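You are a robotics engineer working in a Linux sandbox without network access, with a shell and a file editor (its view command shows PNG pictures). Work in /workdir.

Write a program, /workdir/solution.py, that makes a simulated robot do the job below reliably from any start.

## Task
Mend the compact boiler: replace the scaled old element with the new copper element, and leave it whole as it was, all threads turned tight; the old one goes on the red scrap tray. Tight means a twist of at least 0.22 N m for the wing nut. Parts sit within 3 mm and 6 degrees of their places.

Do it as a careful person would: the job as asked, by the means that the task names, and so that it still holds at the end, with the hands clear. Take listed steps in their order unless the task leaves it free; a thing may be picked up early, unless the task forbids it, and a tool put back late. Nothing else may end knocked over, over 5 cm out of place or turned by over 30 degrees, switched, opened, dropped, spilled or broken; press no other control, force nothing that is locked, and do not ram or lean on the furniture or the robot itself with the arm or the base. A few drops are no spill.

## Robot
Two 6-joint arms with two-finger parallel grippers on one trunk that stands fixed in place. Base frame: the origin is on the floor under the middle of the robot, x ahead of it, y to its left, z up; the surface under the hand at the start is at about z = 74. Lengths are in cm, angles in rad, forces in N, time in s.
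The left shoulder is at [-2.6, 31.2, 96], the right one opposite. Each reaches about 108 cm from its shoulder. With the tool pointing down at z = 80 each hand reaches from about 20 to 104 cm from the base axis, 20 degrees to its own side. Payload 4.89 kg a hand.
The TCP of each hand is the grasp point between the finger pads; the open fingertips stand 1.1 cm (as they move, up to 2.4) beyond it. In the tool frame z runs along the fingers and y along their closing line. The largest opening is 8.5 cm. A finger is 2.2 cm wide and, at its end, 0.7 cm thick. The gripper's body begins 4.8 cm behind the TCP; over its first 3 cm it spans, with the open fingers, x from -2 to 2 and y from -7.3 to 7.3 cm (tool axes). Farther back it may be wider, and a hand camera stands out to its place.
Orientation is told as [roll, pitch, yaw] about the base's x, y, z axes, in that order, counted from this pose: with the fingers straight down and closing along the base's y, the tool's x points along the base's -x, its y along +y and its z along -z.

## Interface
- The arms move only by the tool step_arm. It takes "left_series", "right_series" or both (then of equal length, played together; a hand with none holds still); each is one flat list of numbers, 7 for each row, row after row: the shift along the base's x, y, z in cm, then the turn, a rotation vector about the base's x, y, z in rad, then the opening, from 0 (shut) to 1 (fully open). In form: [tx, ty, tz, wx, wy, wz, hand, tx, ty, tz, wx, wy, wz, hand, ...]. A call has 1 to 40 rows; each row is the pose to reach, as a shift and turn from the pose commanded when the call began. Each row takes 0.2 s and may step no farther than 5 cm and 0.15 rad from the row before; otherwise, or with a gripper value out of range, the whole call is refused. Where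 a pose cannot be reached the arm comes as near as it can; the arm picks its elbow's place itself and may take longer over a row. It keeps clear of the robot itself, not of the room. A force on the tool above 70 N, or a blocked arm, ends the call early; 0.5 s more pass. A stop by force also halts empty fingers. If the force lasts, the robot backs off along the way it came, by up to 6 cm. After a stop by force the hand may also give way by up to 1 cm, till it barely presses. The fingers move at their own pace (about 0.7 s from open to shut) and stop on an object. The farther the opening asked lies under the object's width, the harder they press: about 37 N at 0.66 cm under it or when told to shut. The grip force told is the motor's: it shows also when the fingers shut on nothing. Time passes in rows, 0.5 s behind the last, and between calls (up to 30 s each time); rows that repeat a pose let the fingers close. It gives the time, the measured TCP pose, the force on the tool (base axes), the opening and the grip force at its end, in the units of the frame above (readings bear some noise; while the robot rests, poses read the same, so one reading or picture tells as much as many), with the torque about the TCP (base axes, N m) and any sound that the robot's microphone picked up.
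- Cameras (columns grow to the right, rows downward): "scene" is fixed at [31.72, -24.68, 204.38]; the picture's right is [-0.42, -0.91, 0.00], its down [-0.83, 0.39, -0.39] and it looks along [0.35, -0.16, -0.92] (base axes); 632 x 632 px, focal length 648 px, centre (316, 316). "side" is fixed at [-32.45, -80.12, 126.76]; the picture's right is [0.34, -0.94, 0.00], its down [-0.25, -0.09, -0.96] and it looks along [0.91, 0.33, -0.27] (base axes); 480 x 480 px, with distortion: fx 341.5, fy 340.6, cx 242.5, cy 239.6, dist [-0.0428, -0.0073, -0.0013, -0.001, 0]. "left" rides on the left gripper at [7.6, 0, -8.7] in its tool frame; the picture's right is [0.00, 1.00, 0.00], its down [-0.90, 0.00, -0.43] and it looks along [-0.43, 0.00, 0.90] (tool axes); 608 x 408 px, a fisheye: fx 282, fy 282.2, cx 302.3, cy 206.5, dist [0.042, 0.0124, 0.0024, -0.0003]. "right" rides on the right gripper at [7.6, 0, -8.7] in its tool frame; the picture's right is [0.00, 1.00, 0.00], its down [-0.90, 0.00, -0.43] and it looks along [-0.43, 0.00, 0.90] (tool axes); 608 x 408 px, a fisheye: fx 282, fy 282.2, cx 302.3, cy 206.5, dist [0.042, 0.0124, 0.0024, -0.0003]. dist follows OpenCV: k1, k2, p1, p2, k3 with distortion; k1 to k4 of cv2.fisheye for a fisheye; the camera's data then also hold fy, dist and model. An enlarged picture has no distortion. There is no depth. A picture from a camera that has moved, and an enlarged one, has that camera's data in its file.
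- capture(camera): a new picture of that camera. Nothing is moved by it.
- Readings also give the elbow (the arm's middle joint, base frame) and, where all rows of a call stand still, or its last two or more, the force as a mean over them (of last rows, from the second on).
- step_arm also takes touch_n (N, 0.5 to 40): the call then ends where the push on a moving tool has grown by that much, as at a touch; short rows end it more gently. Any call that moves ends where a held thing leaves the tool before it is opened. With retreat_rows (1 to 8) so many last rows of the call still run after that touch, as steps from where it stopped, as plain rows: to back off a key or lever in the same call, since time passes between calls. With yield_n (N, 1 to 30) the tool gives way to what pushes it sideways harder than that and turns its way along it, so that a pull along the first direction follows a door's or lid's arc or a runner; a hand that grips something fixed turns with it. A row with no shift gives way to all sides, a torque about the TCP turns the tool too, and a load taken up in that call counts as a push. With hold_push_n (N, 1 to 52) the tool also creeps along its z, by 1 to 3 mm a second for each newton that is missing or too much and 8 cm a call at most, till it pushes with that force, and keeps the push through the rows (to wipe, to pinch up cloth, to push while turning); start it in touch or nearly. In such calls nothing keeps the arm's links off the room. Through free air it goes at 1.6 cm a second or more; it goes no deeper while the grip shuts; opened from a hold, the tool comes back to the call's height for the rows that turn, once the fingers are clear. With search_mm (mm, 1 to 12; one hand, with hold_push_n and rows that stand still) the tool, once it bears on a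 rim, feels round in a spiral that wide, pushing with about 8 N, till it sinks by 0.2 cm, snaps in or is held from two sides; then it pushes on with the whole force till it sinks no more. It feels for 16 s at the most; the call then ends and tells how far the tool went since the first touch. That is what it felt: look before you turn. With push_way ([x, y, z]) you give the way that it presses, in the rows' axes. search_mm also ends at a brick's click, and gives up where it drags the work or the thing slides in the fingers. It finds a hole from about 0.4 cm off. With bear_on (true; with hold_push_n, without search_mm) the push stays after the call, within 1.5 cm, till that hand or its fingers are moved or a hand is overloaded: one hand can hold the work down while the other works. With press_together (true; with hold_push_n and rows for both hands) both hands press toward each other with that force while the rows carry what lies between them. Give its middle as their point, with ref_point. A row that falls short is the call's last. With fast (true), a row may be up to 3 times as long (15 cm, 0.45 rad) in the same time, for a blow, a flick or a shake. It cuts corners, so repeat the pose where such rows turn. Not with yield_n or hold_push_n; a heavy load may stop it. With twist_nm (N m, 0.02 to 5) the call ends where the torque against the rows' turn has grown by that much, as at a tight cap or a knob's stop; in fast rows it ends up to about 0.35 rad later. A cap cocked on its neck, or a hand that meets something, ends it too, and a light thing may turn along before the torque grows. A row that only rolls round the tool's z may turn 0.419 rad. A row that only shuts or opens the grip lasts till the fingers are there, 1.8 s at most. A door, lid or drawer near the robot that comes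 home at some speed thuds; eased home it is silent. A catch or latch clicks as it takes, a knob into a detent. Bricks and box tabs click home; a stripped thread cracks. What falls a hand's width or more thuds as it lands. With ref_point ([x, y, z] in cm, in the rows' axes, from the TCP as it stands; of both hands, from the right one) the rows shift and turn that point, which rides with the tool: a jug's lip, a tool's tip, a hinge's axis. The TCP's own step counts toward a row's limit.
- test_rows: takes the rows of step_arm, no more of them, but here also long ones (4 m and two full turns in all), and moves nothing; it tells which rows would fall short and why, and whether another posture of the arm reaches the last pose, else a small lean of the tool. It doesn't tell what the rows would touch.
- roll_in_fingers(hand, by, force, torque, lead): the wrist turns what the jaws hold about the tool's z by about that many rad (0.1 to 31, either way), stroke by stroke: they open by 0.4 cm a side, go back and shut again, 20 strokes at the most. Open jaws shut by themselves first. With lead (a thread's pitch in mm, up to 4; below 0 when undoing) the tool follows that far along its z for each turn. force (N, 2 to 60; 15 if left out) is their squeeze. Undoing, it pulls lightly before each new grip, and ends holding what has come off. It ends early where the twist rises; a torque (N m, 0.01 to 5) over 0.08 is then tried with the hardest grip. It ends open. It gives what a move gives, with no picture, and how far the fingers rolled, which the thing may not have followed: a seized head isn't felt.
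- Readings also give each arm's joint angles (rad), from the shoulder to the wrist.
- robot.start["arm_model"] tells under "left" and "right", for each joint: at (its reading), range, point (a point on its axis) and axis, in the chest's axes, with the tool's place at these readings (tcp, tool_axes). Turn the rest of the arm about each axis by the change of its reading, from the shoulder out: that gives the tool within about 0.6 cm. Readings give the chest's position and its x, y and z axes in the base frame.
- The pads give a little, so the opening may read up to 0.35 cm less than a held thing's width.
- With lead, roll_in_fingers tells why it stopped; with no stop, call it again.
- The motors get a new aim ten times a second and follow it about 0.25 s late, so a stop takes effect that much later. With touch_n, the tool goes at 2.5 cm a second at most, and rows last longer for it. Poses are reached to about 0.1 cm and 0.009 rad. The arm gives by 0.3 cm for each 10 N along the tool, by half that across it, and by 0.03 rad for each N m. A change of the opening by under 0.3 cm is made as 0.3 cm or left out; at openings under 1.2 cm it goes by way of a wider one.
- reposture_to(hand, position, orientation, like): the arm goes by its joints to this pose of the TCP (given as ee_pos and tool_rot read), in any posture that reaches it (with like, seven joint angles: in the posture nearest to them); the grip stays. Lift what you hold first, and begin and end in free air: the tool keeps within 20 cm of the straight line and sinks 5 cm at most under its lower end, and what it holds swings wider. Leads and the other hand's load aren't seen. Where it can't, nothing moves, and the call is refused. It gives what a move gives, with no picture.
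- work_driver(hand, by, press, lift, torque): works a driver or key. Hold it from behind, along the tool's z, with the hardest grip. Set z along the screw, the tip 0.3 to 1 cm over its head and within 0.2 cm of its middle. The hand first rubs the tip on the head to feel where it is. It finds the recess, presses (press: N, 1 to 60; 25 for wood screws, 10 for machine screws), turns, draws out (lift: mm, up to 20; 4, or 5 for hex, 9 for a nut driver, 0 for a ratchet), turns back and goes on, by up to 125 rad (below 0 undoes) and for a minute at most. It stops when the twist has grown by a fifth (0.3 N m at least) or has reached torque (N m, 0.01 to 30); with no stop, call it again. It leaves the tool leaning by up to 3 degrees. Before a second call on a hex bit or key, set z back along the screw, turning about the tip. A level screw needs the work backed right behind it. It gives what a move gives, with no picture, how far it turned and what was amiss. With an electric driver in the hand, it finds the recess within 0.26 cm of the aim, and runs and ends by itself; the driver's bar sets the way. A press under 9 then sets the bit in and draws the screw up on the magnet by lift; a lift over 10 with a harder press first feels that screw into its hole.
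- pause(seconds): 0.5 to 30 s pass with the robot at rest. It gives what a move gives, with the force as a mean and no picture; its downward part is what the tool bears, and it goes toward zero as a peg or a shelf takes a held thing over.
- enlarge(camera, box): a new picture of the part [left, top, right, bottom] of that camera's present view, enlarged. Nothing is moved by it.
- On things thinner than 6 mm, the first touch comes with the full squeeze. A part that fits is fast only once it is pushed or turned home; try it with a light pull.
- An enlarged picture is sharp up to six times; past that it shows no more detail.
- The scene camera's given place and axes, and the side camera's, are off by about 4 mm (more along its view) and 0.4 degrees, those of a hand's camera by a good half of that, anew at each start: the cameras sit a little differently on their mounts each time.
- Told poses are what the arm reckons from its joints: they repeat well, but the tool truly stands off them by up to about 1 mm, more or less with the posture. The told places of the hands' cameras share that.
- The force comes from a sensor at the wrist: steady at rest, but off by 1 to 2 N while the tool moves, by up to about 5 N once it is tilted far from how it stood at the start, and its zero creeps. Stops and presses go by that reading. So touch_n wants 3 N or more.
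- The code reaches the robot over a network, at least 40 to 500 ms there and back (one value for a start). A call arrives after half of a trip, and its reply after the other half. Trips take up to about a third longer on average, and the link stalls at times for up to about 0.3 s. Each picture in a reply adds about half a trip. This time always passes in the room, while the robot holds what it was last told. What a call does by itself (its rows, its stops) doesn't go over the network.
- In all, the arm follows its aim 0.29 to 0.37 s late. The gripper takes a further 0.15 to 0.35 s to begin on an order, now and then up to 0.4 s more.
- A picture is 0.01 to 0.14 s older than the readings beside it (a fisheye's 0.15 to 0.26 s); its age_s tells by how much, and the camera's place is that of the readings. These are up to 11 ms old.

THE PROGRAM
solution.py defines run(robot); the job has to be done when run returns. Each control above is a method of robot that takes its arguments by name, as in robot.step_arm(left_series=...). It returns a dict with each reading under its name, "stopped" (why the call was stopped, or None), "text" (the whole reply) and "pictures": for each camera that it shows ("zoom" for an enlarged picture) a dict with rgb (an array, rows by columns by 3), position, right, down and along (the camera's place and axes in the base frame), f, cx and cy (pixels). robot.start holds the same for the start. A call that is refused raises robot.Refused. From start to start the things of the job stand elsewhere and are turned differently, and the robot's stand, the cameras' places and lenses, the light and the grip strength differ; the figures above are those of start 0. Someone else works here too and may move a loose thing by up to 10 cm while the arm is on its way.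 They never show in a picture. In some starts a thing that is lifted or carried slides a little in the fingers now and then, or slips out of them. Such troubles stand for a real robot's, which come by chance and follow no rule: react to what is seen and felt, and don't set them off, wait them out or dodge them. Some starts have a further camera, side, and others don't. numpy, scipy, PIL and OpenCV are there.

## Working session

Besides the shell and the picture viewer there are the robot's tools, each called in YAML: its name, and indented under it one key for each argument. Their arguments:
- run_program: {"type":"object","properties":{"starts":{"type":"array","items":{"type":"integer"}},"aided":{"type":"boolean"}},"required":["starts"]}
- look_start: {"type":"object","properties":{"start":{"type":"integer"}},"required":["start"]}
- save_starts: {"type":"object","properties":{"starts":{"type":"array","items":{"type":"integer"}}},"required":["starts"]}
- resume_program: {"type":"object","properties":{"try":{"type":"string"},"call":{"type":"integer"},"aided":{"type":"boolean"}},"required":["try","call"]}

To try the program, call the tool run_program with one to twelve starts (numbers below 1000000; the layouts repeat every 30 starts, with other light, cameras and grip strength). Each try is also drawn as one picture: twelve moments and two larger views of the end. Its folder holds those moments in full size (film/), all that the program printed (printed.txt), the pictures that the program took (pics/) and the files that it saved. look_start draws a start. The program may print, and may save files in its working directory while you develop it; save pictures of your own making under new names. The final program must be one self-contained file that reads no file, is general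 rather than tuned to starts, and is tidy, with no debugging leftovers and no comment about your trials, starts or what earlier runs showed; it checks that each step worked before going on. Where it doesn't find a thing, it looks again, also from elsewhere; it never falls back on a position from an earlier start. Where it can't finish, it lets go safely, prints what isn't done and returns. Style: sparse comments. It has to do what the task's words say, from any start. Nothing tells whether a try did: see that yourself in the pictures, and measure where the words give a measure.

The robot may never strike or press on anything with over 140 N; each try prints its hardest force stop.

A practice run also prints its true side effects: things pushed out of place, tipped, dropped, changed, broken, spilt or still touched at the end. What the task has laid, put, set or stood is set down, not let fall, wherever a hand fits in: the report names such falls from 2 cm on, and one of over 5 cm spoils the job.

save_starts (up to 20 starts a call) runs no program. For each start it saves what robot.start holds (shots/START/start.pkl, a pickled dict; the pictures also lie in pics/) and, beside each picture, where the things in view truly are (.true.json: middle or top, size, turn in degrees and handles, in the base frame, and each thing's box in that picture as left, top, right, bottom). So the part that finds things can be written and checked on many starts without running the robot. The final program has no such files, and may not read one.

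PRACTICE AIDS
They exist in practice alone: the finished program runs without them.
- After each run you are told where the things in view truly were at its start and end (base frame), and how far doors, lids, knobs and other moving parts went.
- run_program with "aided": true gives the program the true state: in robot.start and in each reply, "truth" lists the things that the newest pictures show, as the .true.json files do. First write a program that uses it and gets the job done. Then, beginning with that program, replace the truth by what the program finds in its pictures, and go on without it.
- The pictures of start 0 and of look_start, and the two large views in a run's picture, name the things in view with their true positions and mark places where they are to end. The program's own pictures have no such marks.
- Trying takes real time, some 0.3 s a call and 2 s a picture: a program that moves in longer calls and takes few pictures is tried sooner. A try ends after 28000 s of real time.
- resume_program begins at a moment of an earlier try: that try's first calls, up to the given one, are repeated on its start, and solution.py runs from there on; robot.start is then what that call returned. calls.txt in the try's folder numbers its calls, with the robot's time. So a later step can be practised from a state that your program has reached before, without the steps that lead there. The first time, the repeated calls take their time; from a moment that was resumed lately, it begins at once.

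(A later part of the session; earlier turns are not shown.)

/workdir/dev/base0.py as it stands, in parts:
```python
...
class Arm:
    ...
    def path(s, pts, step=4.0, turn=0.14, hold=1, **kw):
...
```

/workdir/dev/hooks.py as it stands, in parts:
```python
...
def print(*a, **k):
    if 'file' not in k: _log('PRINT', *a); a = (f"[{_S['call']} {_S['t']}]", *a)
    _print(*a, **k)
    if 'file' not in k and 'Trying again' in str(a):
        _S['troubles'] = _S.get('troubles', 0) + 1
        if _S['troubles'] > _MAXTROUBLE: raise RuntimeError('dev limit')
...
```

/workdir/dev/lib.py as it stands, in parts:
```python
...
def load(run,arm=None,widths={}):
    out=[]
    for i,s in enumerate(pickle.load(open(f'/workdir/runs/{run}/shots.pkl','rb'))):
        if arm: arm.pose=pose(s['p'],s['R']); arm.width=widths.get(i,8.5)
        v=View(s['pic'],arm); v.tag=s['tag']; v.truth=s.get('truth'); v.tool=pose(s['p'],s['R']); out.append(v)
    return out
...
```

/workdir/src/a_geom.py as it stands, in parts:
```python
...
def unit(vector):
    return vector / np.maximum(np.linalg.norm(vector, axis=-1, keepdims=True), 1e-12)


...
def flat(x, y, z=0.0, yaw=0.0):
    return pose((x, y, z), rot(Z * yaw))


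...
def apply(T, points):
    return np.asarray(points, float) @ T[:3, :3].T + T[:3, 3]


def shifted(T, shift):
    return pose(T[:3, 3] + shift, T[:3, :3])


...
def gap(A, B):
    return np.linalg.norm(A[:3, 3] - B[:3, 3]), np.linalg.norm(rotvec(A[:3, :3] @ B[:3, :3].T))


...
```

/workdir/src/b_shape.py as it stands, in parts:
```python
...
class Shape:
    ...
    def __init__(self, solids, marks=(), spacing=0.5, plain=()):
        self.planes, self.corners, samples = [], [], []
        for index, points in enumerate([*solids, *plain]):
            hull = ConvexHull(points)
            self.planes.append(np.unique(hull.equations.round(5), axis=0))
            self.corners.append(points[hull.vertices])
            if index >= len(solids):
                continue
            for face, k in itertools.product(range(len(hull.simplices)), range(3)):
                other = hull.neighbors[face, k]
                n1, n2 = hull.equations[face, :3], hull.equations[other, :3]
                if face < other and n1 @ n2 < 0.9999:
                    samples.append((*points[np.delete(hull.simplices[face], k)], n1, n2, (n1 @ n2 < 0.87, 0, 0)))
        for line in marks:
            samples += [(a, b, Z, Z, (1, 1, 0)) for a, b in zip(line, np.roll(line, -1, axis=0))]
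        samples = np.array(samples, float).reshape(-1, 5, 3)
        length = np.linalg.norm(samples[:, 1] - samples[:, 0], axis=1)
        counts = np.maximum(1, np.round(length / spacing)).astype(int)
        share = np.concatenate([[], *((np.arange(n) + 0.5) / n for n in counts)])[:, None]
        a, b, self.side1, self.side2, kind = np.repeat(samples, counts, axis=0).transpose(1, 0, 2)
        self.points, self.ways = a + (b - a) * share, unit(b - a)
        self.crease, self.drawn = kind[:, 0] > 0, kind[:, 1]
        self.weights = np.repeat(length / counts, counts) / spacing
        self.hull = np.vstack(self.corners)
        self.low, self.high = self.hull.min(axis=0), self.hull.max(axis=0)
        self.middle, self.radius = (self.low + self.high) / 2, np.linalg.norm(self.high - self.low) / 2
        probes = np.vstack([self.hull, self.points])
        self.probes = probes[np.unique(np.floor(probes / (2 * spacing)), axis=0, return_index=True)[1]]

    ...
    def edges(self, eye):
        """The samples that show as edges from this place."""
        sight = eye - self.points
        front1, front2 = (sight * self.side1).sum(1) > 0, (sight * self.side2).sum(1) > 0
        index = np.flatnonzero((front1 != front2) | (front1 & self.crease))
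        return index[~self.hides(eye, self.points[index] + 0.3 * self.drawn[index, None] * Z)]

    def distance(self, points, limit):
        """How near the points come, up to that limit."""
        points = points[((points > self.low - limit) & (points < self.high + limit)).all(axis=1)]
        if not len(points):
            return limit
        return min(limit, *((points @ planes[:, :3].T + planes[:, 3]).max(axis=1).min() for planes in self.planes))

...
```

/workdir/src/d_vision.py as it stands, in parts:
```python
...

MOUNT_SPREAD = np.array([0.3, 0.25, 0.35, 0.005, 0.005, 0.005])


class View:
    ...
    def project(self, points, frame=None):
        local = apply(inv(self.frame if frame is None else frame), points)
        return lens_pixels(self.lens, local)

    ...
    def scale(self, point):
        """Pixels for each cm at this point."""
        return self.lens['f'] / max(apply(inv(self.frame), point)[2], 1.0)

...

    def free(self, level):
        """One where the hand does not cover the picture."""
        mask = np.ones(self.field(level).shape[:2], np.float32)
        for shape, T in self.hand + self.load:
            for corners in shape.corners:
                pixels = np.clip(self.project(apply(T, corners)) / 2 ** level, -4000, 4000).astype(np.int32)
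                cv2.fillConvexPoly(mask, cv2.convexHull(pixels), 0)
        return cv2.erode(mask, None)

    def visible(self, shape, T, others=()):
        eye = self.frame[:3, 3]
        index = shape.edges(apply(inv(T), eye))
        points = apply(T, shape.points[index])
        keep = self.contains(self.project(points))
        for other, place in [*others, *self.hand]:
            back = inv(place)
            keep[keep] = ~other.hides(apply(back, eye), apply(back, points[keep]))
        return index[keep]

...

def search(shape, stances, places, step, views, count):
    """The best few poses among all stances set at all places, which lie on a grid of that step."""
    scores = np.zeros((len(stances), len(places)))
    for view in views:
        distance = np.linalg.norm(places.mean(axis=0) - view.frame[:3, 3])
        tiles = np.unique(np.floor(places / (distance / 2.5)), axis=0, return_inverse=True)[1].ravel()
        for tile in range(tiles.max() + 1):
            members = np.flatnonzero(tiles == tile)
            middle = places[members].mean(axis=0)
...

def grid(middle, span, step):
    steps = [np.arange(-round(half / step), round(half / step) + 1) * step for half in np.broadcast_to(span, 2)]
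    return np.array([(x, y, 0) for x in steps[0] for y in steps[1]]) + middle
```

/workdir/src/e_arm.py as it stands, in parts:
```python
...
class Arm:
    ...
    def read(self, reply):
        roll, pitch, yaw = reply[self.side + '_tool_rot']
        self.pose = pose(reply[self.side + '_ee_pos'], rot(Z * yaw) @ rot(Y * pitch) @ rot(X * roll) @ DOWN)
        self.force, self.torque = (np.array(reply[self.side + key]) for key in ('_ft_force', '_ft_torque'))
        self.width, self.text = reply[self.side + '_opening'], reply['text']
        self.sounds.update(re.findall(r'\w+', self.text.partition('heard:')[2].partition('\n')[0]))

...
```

```bash
cd /workdir; awk -F'[][ ]+' '$2>=55 && $2<=68' runs/013_start7/log.txt | cut -c1-220; echo; awk -F'[][ ]+' '$2>=322 && $2<=334' runs/013_start7/log.txt | cut -c1-240; echo; grep "check_grip" runs/013_start7/log.txt | cut -c1-200
```

```text
[  55  131.8]    l n=4 {'touch_n': 6} p=[-10.23 -33.12  86.12] r=[ 0.01 -0.14 -0.42] f=[-0.6 -0.2  0.2] tz=0.04 w=5.64 g=0.1 
[  56  133.0]    l n=2 {'touch_n': 6} p=[-10.1  -33.17  85.34] r=[-0.   -0.15 -0.42] f=[-0.6 -0.4  0.3] tz=0.05 w=5.64 g=0.2 
[  57  135.2]    l n=1  p=[-10.09 -33.17  85.37] r=[-0.   -0.15 -0.42] f=[-0.5 -0.7  0.3] tz=0.05 w=3.92 g=42.6 
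[  58  137.9]    l n=9  p=[-10.08 -33.17  88.35] r=[-0.   -0.15 -0.42] f=[-0.3 -0.4 -0.3] tz=0.03 w=3.92 g=42.3 
[  59  140.3]    l n=8  p=[-10.04 -33.2   94.93] r=[-0.   -0.15 -0.42] f=[-0.3 -0.1 -1. ] tz=0.03 w=3.92 g=42.9 
[  59  140.3] >> put ('tube', array([0., 0., 0.]))
[  59  140.3] >> lower ('tube', array([0., 0., 0.]))
[  60  142.3]    l n=6  p=[-10.36 -32.95  95.48] r=[-0.   -0.15 -0.43] f=[-0.3 -0.4 -0.9] tz=0.03 w=3.92 g=42.8 
[  61  142.3] check_grip thermostat: seen 0.83 at [-10.51 -32.82  93.82] yaw 119.0 moved [-0.33  0.2   0.58] ERR [ 0.13 -0.02  0.14] yaw -63.8 tilt 0.6/0 
[  62  142.3] check tube: seen 0.91 at [-10.17 -32.97  83.6 ] yaw -0.0 moved [0.02 0.13 0.  ]  
[  63  144.2]    l n=2  p=[-10.03 -33.16  94.87] r=[-0.   -0.14 -0.44] f=[-0.6 -0.4 -0.6] tz=0.03 w=3.92 g=42.5 
[  64  144.2] check_grip thermostat: seen 0.83 at [-10.21 -33.03  93.2 ] yaw 119.4 moved [-0.01 -0.01 -0.01] ERR [0.12 0.01 0.12] yaw -63.4 tilt 0.2/1 
[  65  144.2] check tube: seen 0.91 at [-10.17 -33.    83.6 ] yaw -0.0 moved [ 0.01 -0.02  0.  ]  
[  66  146.1]    l n=2 {'touch_n': 5} p=[ -9.94 -33.13  94.15] r=[-0.   -0.14 -0.44] f=[-0.6 -0.2 -0.2] tz=0.03 w=3.92 g=43.0 
[  67  147.3]    l n=2 {'touch_n': 5} p=[-10.08 -33.1   93.6 ] r=[ 0.01 -0.14 -0.43] f=[-0.3 -0.3 -0.5] tz=0.02 w=3.92 g=42.5 
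[  68  151.9]    l n=19 {'touch_n': 3.5} p=[-10.   -33.14  85.38] r=[ 0.   -0.14 -0.43] f=[-0.8 -0.4  0.8] tz=0.03 w=3.92 g=42.5 stopped in row 19 (left hand): the force on the tool changed by as much as was asked
[  68  151.9] << lower True height 0.11 ERR [ 0.05 -0.06  0.13] yaw -62.9 tilt 0.2/1

[ 322  869.6]    l n=16  p=[-10.48 -32.31  89.8 ] r=[-0.01 -0.15 -0.96] f=[-0.2 -0.7 -0.4] tz=0.04 w=5.56 g=0.0 
[ 323  869.6] check thermostat: seen 0.66 at [-10.13 -33.08  83.6 ] yaw 119.9 moved [-0.   -0.07  0.  ] ERR [ 0.11 -0.13  0.02] yaw -62.9 tilt 0.0/0 
[ 324  871.3]    l n=2  p=[-10.41 -32.57  88.24] r=[ 0.   -0.15 -0.96] f=[-0.3 -1.1 -0.6] tz=0.03 w=5.6 g=0.0 
[ 325  872.9]    l n=4 {'touch_n': 6} p=[-10.31 -32.86  86.69] r=[ 0.   -0.15 -0.96] f=[-0.3 -0.5 -0.2] tz=0.02 w=5.6 g=0.0 
[ 326  874.1]    l n=2 {'touch_n': 6} p=[-10.19 -32.9   85.83] r=[-0.01 -0.15 -0.95] f=[ 0.2 -0.5 -0.1] tz=0.01 w=5.6 g=0.2 
[ 327  875.7]    l n=1  p=[-10.23 -32.86  85.82] r=[-0.01 -0.15 -0.95] f=[ 0.  -0.5 -0.3] tz=0.01 w=3.96 g=43.2 
[ 328  878.3]    l n=9  p=[-10.24 -32.89  88.82] r=[-0.01 -0.15 -0.95] f=[-0.2 -0.8 -1.3] tz=-0.01 w=3.96 g=42.6 
[ 329  880.8]    l n=8  p=[-10.24 -32.9   95.4 ] r=[-0.01 -0.15 -0.95] f=[-0.1 -0.9 -1.3] tz=-0.01 w=3.96 g=43.1 
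[ 329  880.8] >> put ('new element', array([0.  , 0.  , 3.05]))
[ 329  880.8] >> lower ('new element', array([0.  , 0.  , 3.05]))
[ 330  883.6]    l n=20  p=[ -6.09 -19.73 105.17] r=[-0.   -0.13 -0.54] f=[-0.2 -1.1 -0.7] tz=0.03 w=0.0 g=31.7 heard: thud | stopped in row 10 (left hand): the held thing left the tool; the commanded pose is now the measured one
[ 330  883.6] PRINT Trying again: the thermostat slipped out of the fingers.
[ 330  883.6] >> back_off
[ 331  885.2]    l n=1  p=[ -6.08 -19.74 105.17] r=[-0.01 -0.13 -0.54] f=[-0.1 -1.5 -0.7] tz=0.03 w=2.8 g=0.0 
[ 332  887.2]    l n=6  p=[ -6.53 -19.41 109.1 ] r=[-0.01 -0.13 -0.54] f=[-0.1 -1.3 -0.9] tz=0.02 w=2.8 g=0.1 
[ 332  887.2] >> locate thermostat
[ 332  887.2] >> scan thermostat   
[ 333  891.1]    l n=11  p=[-12.4  -15.53  99.53] r=[ 0.   -0.1  -0.51] f=[-0.2 -0.9 -0.1] tz=0.0 w=8.52 g=0.1 
[ 334  891.1] finds [(np.float64(0.32), array([  0.15, -14.38,  83.1 ]), 0.0), (np.float64(0.31), array([  0.13, -14.37,  83.1 ]), 0.0), (np.float64(0.31), array([  0.18, -14.38,  83.1 ]), 0.0), (np.float64(0.31), array([  0.15, -14.38,  83

[  23   61.3] check_grip cover: seen 0.61 at [-15.98  27.1   77.83] yaw 179.9 moved [-0.01  0.12  0.11] ERR [0.02 0.09 0.19] yaw 0.1 tilt 0.3/0 
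[  61  142.3] check_grip thermostat: seen 0.83 at [-10.51 -32.82  93.82] yaw 119.0 moved [-0.33  0.2   0.58] ERR [ 0.13 -0.02  0.14] yaw -63.8 tilt 0.6/0 
[  64  144.2] check_grip thermostat: seen 0.83 at [-10.21 -33.03  93.2 ] yaw 119.4 moved [-0.01 -0.01 -0.01] ERR [0.12 0.01 0.12] yaw -63.4 tilt 0.2/1 
[  95  270.4] check_grip left wing nut: seen 0.77 at [-8.72  5.41 92.97] yaw -90.4 moved [0.04 0.06 0.2 ] ERR [0.03 0.02 0.02] yaw -0.2 tilt 0.3/0 
[ 125  391.6] check_grip right wing nut: seen 0.76 at [-8.71  2.03 92.78] yaw -89.8 moved [0.07 0.04 0.06] ERR [0.06 0.07 0.02] yaw -0.6 tilt 0.6/0 
[ 141  417.7] check_grip clamp frame: seen 0.64 at [-8.55 -8.55 92.78] yaw 0.5 moved [0.01 0.07 0.04] ERR [0.07 0.04 0.05] yaw -0.3 tilt 0.9/1 
[ 157  445.0] check_grip old element: seen 0.70 at [ 0.   26.51 87.31] yaw 59.9 moved [-0.01  0.04  0.01] ERR [0.03 0.05 0.1 ] yaw 0.1 tilt 0.6/0 
[ 179  499.0] check_grip new element: seen 0.53 at [  0.05   0.06 101.72] yaw -180.0 moved [-0.02 -0.   -0.01] ERR [-0.06 -0.06  0.11] yaw 0.2 tilt 0.8/1 
[ 183  505.4] check_grip new element: seen 0.58 at [ 0.03 -0.03 92.44] yaw 179.4 moved [ 0.03  0.05 -0.  ] ERR [-0.03  0.01  0.13] yaw 0.6 tilt 0.8/0 
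[ 201  542.3] check_grip clamp frame: seen 0.65 at [ 0.03  0.05 94.38] yaw -0.1 moved [0.   0.11 0.04] ERR [ 0.03 -0.02  0.06] yaw 0.1 tilt 0.2/0 
[ 218  569.1] check_grip left wing nut: seen 0.74 at [ 0.03  7.89 94.46] yaw -90.1 moved [-0.    0.04  0.  ] ERR [ 0.01  0.08 -0.  ] yaw 0.1 tilt 0.2/0 
[ 274  723.3] check_grip right wing nut: seen 0.78 at [ 0.02 -7.76 94.1 ] yaw -105.2 moved [-0.07  0.08 -0.34] ERR [-0.06  0.08  0.04] yaw -0.0 tilt 1.5/3 
```

```bash
cd /workdir; cp -r src /workdir/dev/src_013
python - <<'P'
def sub(f,a,b,n=1):
    s=open(f).read(); assert s.count(a)>=1,(f,a); open(f,'w').write(s.replace(a,b) if n==0 else s.replace(a,b,n))
f='src/d_vision.py'
s=open(f).read()
i=s.index('def search('); j=s.index('def grid(')
s=s[:i]+'''def quadratic(points):
    terms = np.c_[np.ones(len(points)), points]
    return np.stack([terms[:, a] * terms[:, b] for a in range(4) for b in range(a, 4)], axis=1).astype(np.float32)


def search(shape, stances, places, step, views, count):
    """The best few poses among all stances set at all places, which lie on a grid of that step."""
    scores = np.zeros((len(stances), len(places)), np.float32)
    for view in views:
        frame = view.frame
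        extent = np.linalg.norm(places.mean(axis=0) - frame[:3, 3]) / 2.2
        tiles = np.unique((places - places.min(axis=0)) // extent, axis=0, return_inverse=True)[1].ravel()
        probes = np.array(list(itertools.product((-0.4, 0, 0.4), repeat=3))) * extent
        solver = np.linalg.pinv(quadratic(probes))
        for tile in range(tiles.max() + 1):
            members = np.flatnonzero(tiles == tile)
            middle = places[members].mean(axis=0)
            terms = quadratic(places[members] - middle)
            size = step * view.scale(apply(stances[0], shape.middle) + middle)
            level = int(np.clip(round(math.log2(max(size / 3, 1))), 0, 4))
            votes = view.votes(level, max(0.5, 0.3 * size / 2 ** level))
            for row, stance in enumerate(stances):
                index = shape.sketch((frame[:3, 3] - middle - stance[:3, 3]) @ stance[:3, :3])
                points = apply(stance, shape.points[index]) + middle
                ahead = points + 0.02 * shape.ways[index] @ stance[:3, :3].T
                pixels = view.project(np.vstack([points + probes[:, None], ahead[None]]), frame) / 2 ** level
                du, dv = (pixels[-1] - pixels[len(probes) // 2]).T
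                pixels[..., 1] += np.round(np.arctan2(-du, dv) / math.pi * SLOPES) % SLOPES * (len(votes) // SLOPES)
                spots = terms @ (solver @ pixels[:-1].reshape(len(probes), -1)).astype(np.float32)
                seen = cv2.remap(votes, spots.reshape(len(members), -1, 2), None, cv2.INTER_NEAREST)
                scores[row, members] += seen.mean(axis=1)
    found = []
    leaders = np.argpartition(-scores, 100 * count, axis=None)[:100 * count]
    for best in leaders[np.argsort(-scores.flat[leaders])]:
        row, column = divmod(best, len(places))
        T = shifted(stances[row], places[column])
        near = [other for other in found if np.linalg.norm(apply(T - other, shape.middle)) < 2.5 * step]
        if len(near) < count / 3 and all(gap(T, other)[1] > 0.4 for other in near):
            found.append(T)
        if len(found) == count:
            break
    return found


'''+s[j:]
i=s.index('    def free(self, level):'); j=s.index('    def visible(')
s=s[:i]+'''    def votes(self, level, blur):
        """For each slope a picture of where edges run so, all stacked with gaps; the hand and its load are left out."""
        field = self.field(level)
        mask = np.ones(field.shape[:2], np.float32)
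        for shape, T in self.hand + self.load:
            for corners in shape.corners:
                pixels = np.clip(self.project(apply(T, corners)) / 2 ** level, -4000, 4000).astype(np.int32)
                cv2.fillConvexPoly(mask, cv2.convexHull(pixels), 0)
        field = field * (cv2.erode(mask, None) / (np.linalg.norm(field, axis=2) + 2))[..., None]
        field = cv2.GaussianBlur(field, (0, 0), blur)
        layers = [np.maximum(field @ np.float32([math.cos(angle), math.sin(angle)]), -0.2)
                  for angle in np.arange(SLOPES) * 2 * math.pi / SLOPES]
        return np.vstack([np.pad(layer, ((0, len(layer)), (0, 0))) for layer in layers])

'''+s[j:]
s=s.replace("MOUNT_SPREAD = np.array([0.3, 0.25, 0.35, 0.005, 0.005, 0.005])\n","MOUNT_SPREAD = np.array([0.3, 0.25, 0.35, 0.005, 0.005, 0.005])\nSLOPES = 12\n")
open(f,'w').write(s)
f='src/b_shape.py'
sub(f,'''    def distance(self, points, limit):''','''    def sketch(self, eye, count=96):
        """So many evenly spread samples of the edges that show from about this side."""
        side = tuple(np.round(6 * unit(eye - self.middle)))
        if side not in self.sketches:
            index = self.edges(eye)
            length = np.cumsum(self.weights[index])
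            self.sketches[side] = index[np.searchsorted(length, (np.arange(count) + 0.5) / count * length[-1])]
        return self.sketches[side]

    def distance(self, points, limit):''')
sub(f,"self.planes, self.corners, samples = [], [], []","self.planes, self.corners, self.sketches, samples = [], [], {}, []")
P
python - <<'P'
import sys; sys.path.insert(0,'/workdir/dev')
from lib import *
for r in sorted(os.listdir('/workdir/runs')):
    if os.path.exists(f'/workdir/runs/{r}/shots.pkl'):
        d=pickle.load(open(f'/workdir/runs/{r}/shots.pkl','rb'))
        print(r,[(s['tag'],s['pic']['rgb'].shape[0],int(s['pic']['f'])) for s in d])
print(d[0].get('truth'))
P
ls runs/011_start2
```

```text
004_start8 [('all', 608, 574), ('nutL', 608, 1804), ('thermo', 608, 1265), ('all', 608, 631), ('nutL', 608, 1930), ('thermo', 608, 1398), ('all', 608, 571), ('all', 608, 632), ('all', 608, 571), ('all', 608, 566), ('nutL', 608, 1846), ('thermo', 608, 1243)]
005_start8 [('rack', 608, 532), ('rack', 608, 534), ('rack', 608, 502), ('atnut', 608, 905), ('atnut', 608, 906), ('atnut', 608, 863)]
006_start8 [('atnut', 608, 913), ('atnut', 608, 863)]
007_start8 [('thermo_hand', 608, 507), ('tube', 608, 2074), ('thermo_tube', 608, 994), ('nothermo', 608, 575), ('nut_hand', 608, 935)]
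009_start8 [('nuts', 608, 1199), ('nuts', 608, 1189), ('frame', 608, 574), ('frame', 608, 572), ('frame_hand', 608, 378), ('framepark', 608, 629), ('old', 608, 573), ('old', 608, 572), ('old', 608, 572), ('old', 608, 575), ('el_hand', 608, 424), ('el_hand', 608, 442)]
010_start8 [('oldstand', 608, 987), ('oldstand', 608, 918), ('oldstand', 608, 918), ('new', 608, 1196), ('new', 608, 1119), ('new', 608, 1032), ('empty', 608, 575), ('empty', 608, 631), ('empty', 608, 574), ('empty', 608, 572), ('cover', 608, 574), ('cover', 608, 619), ('cover', 608, 572)]
[{'name': 'oval gasket', 'centre': [80.0, 25.2, 90.0], 'size': [11.4, 7.2, 0.4], 'yaw': -88.0, 'tilt': 0, 'foot_top_z': [89.8, 90.2]}, {'name': 'new copper element', 'centre': [90.1, -2.4, 81.3], 'size': [11.6, 7.2, 12.3], 'yaw': 27.0, 'tilt': 6, 'foot_top_z': [74.6, 88.0]}, {'name': 'clamp frame', 'centre': [71.6, 17.3, 90.9], 'size': [17.8, 5.6, 1.4], 'yaw': -88.0, 'tilt': 0, 'foot_top_z': [90.2, 91.6]}, {'name': 'wing nut', 'centre': [71.2, 30.7, 91.2], 'size': [3.6, 1.5, 2.1], 'yaw': -178.0, 'tilt': 0, 'foot_top_z': [90.2, 92.3]}, {'name': 'wing nut', 'centre': [71.2, 27.7, 91.2], 'size': [3.6, 1.5, 2.1], 'yaw': 3.0, 'tilt': 0, 'foot_top_z': [90.2, 92.3]}, {'name': 'stem thermostat', 'centre': [71.1, -8.2, 80.6], 'size': [4.0, 4.0, 10.0], 'yaw': -87.0, 'tilt': 0, 'foot_top_z': [75.6, 85.6]}, {'name': 'service cover', 'centre': [78.0, 51.7, 82.4], 'size': [21.4, 11.0, 8.3], 'yaw': -88.0, 'tilt': 0, 'foot_top_z': [78.2, 86.5]}, {'name': 'scaled old element', 'centre': [71.0, 0.6, 81.2], 'size': [11.6, 7.2, 12.3], 'yaw': -88.0, 'tilt': 1, 'foot_top_z': [74.9, 87.5]}, {'name': 'compact boiler', 'centre': [81.0, 25.3, 83.9], 'size': [25.0, 26.9, 17.4], 'yaw': -88.0, 'tilt': 0, 'foot_top_z': [75.2, 92.6]}, {'name': 'repair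 board', 'centre': [78.8, 25.1, 79.7], 'size': [76.0, 33.0, 11.4], 'yaw': -88.0, 'tilt': 0, 'foot_top_z': [74.0, 85.4]}]
calls.txt
film.png
home.pkl
printed.txt
solution.py
```

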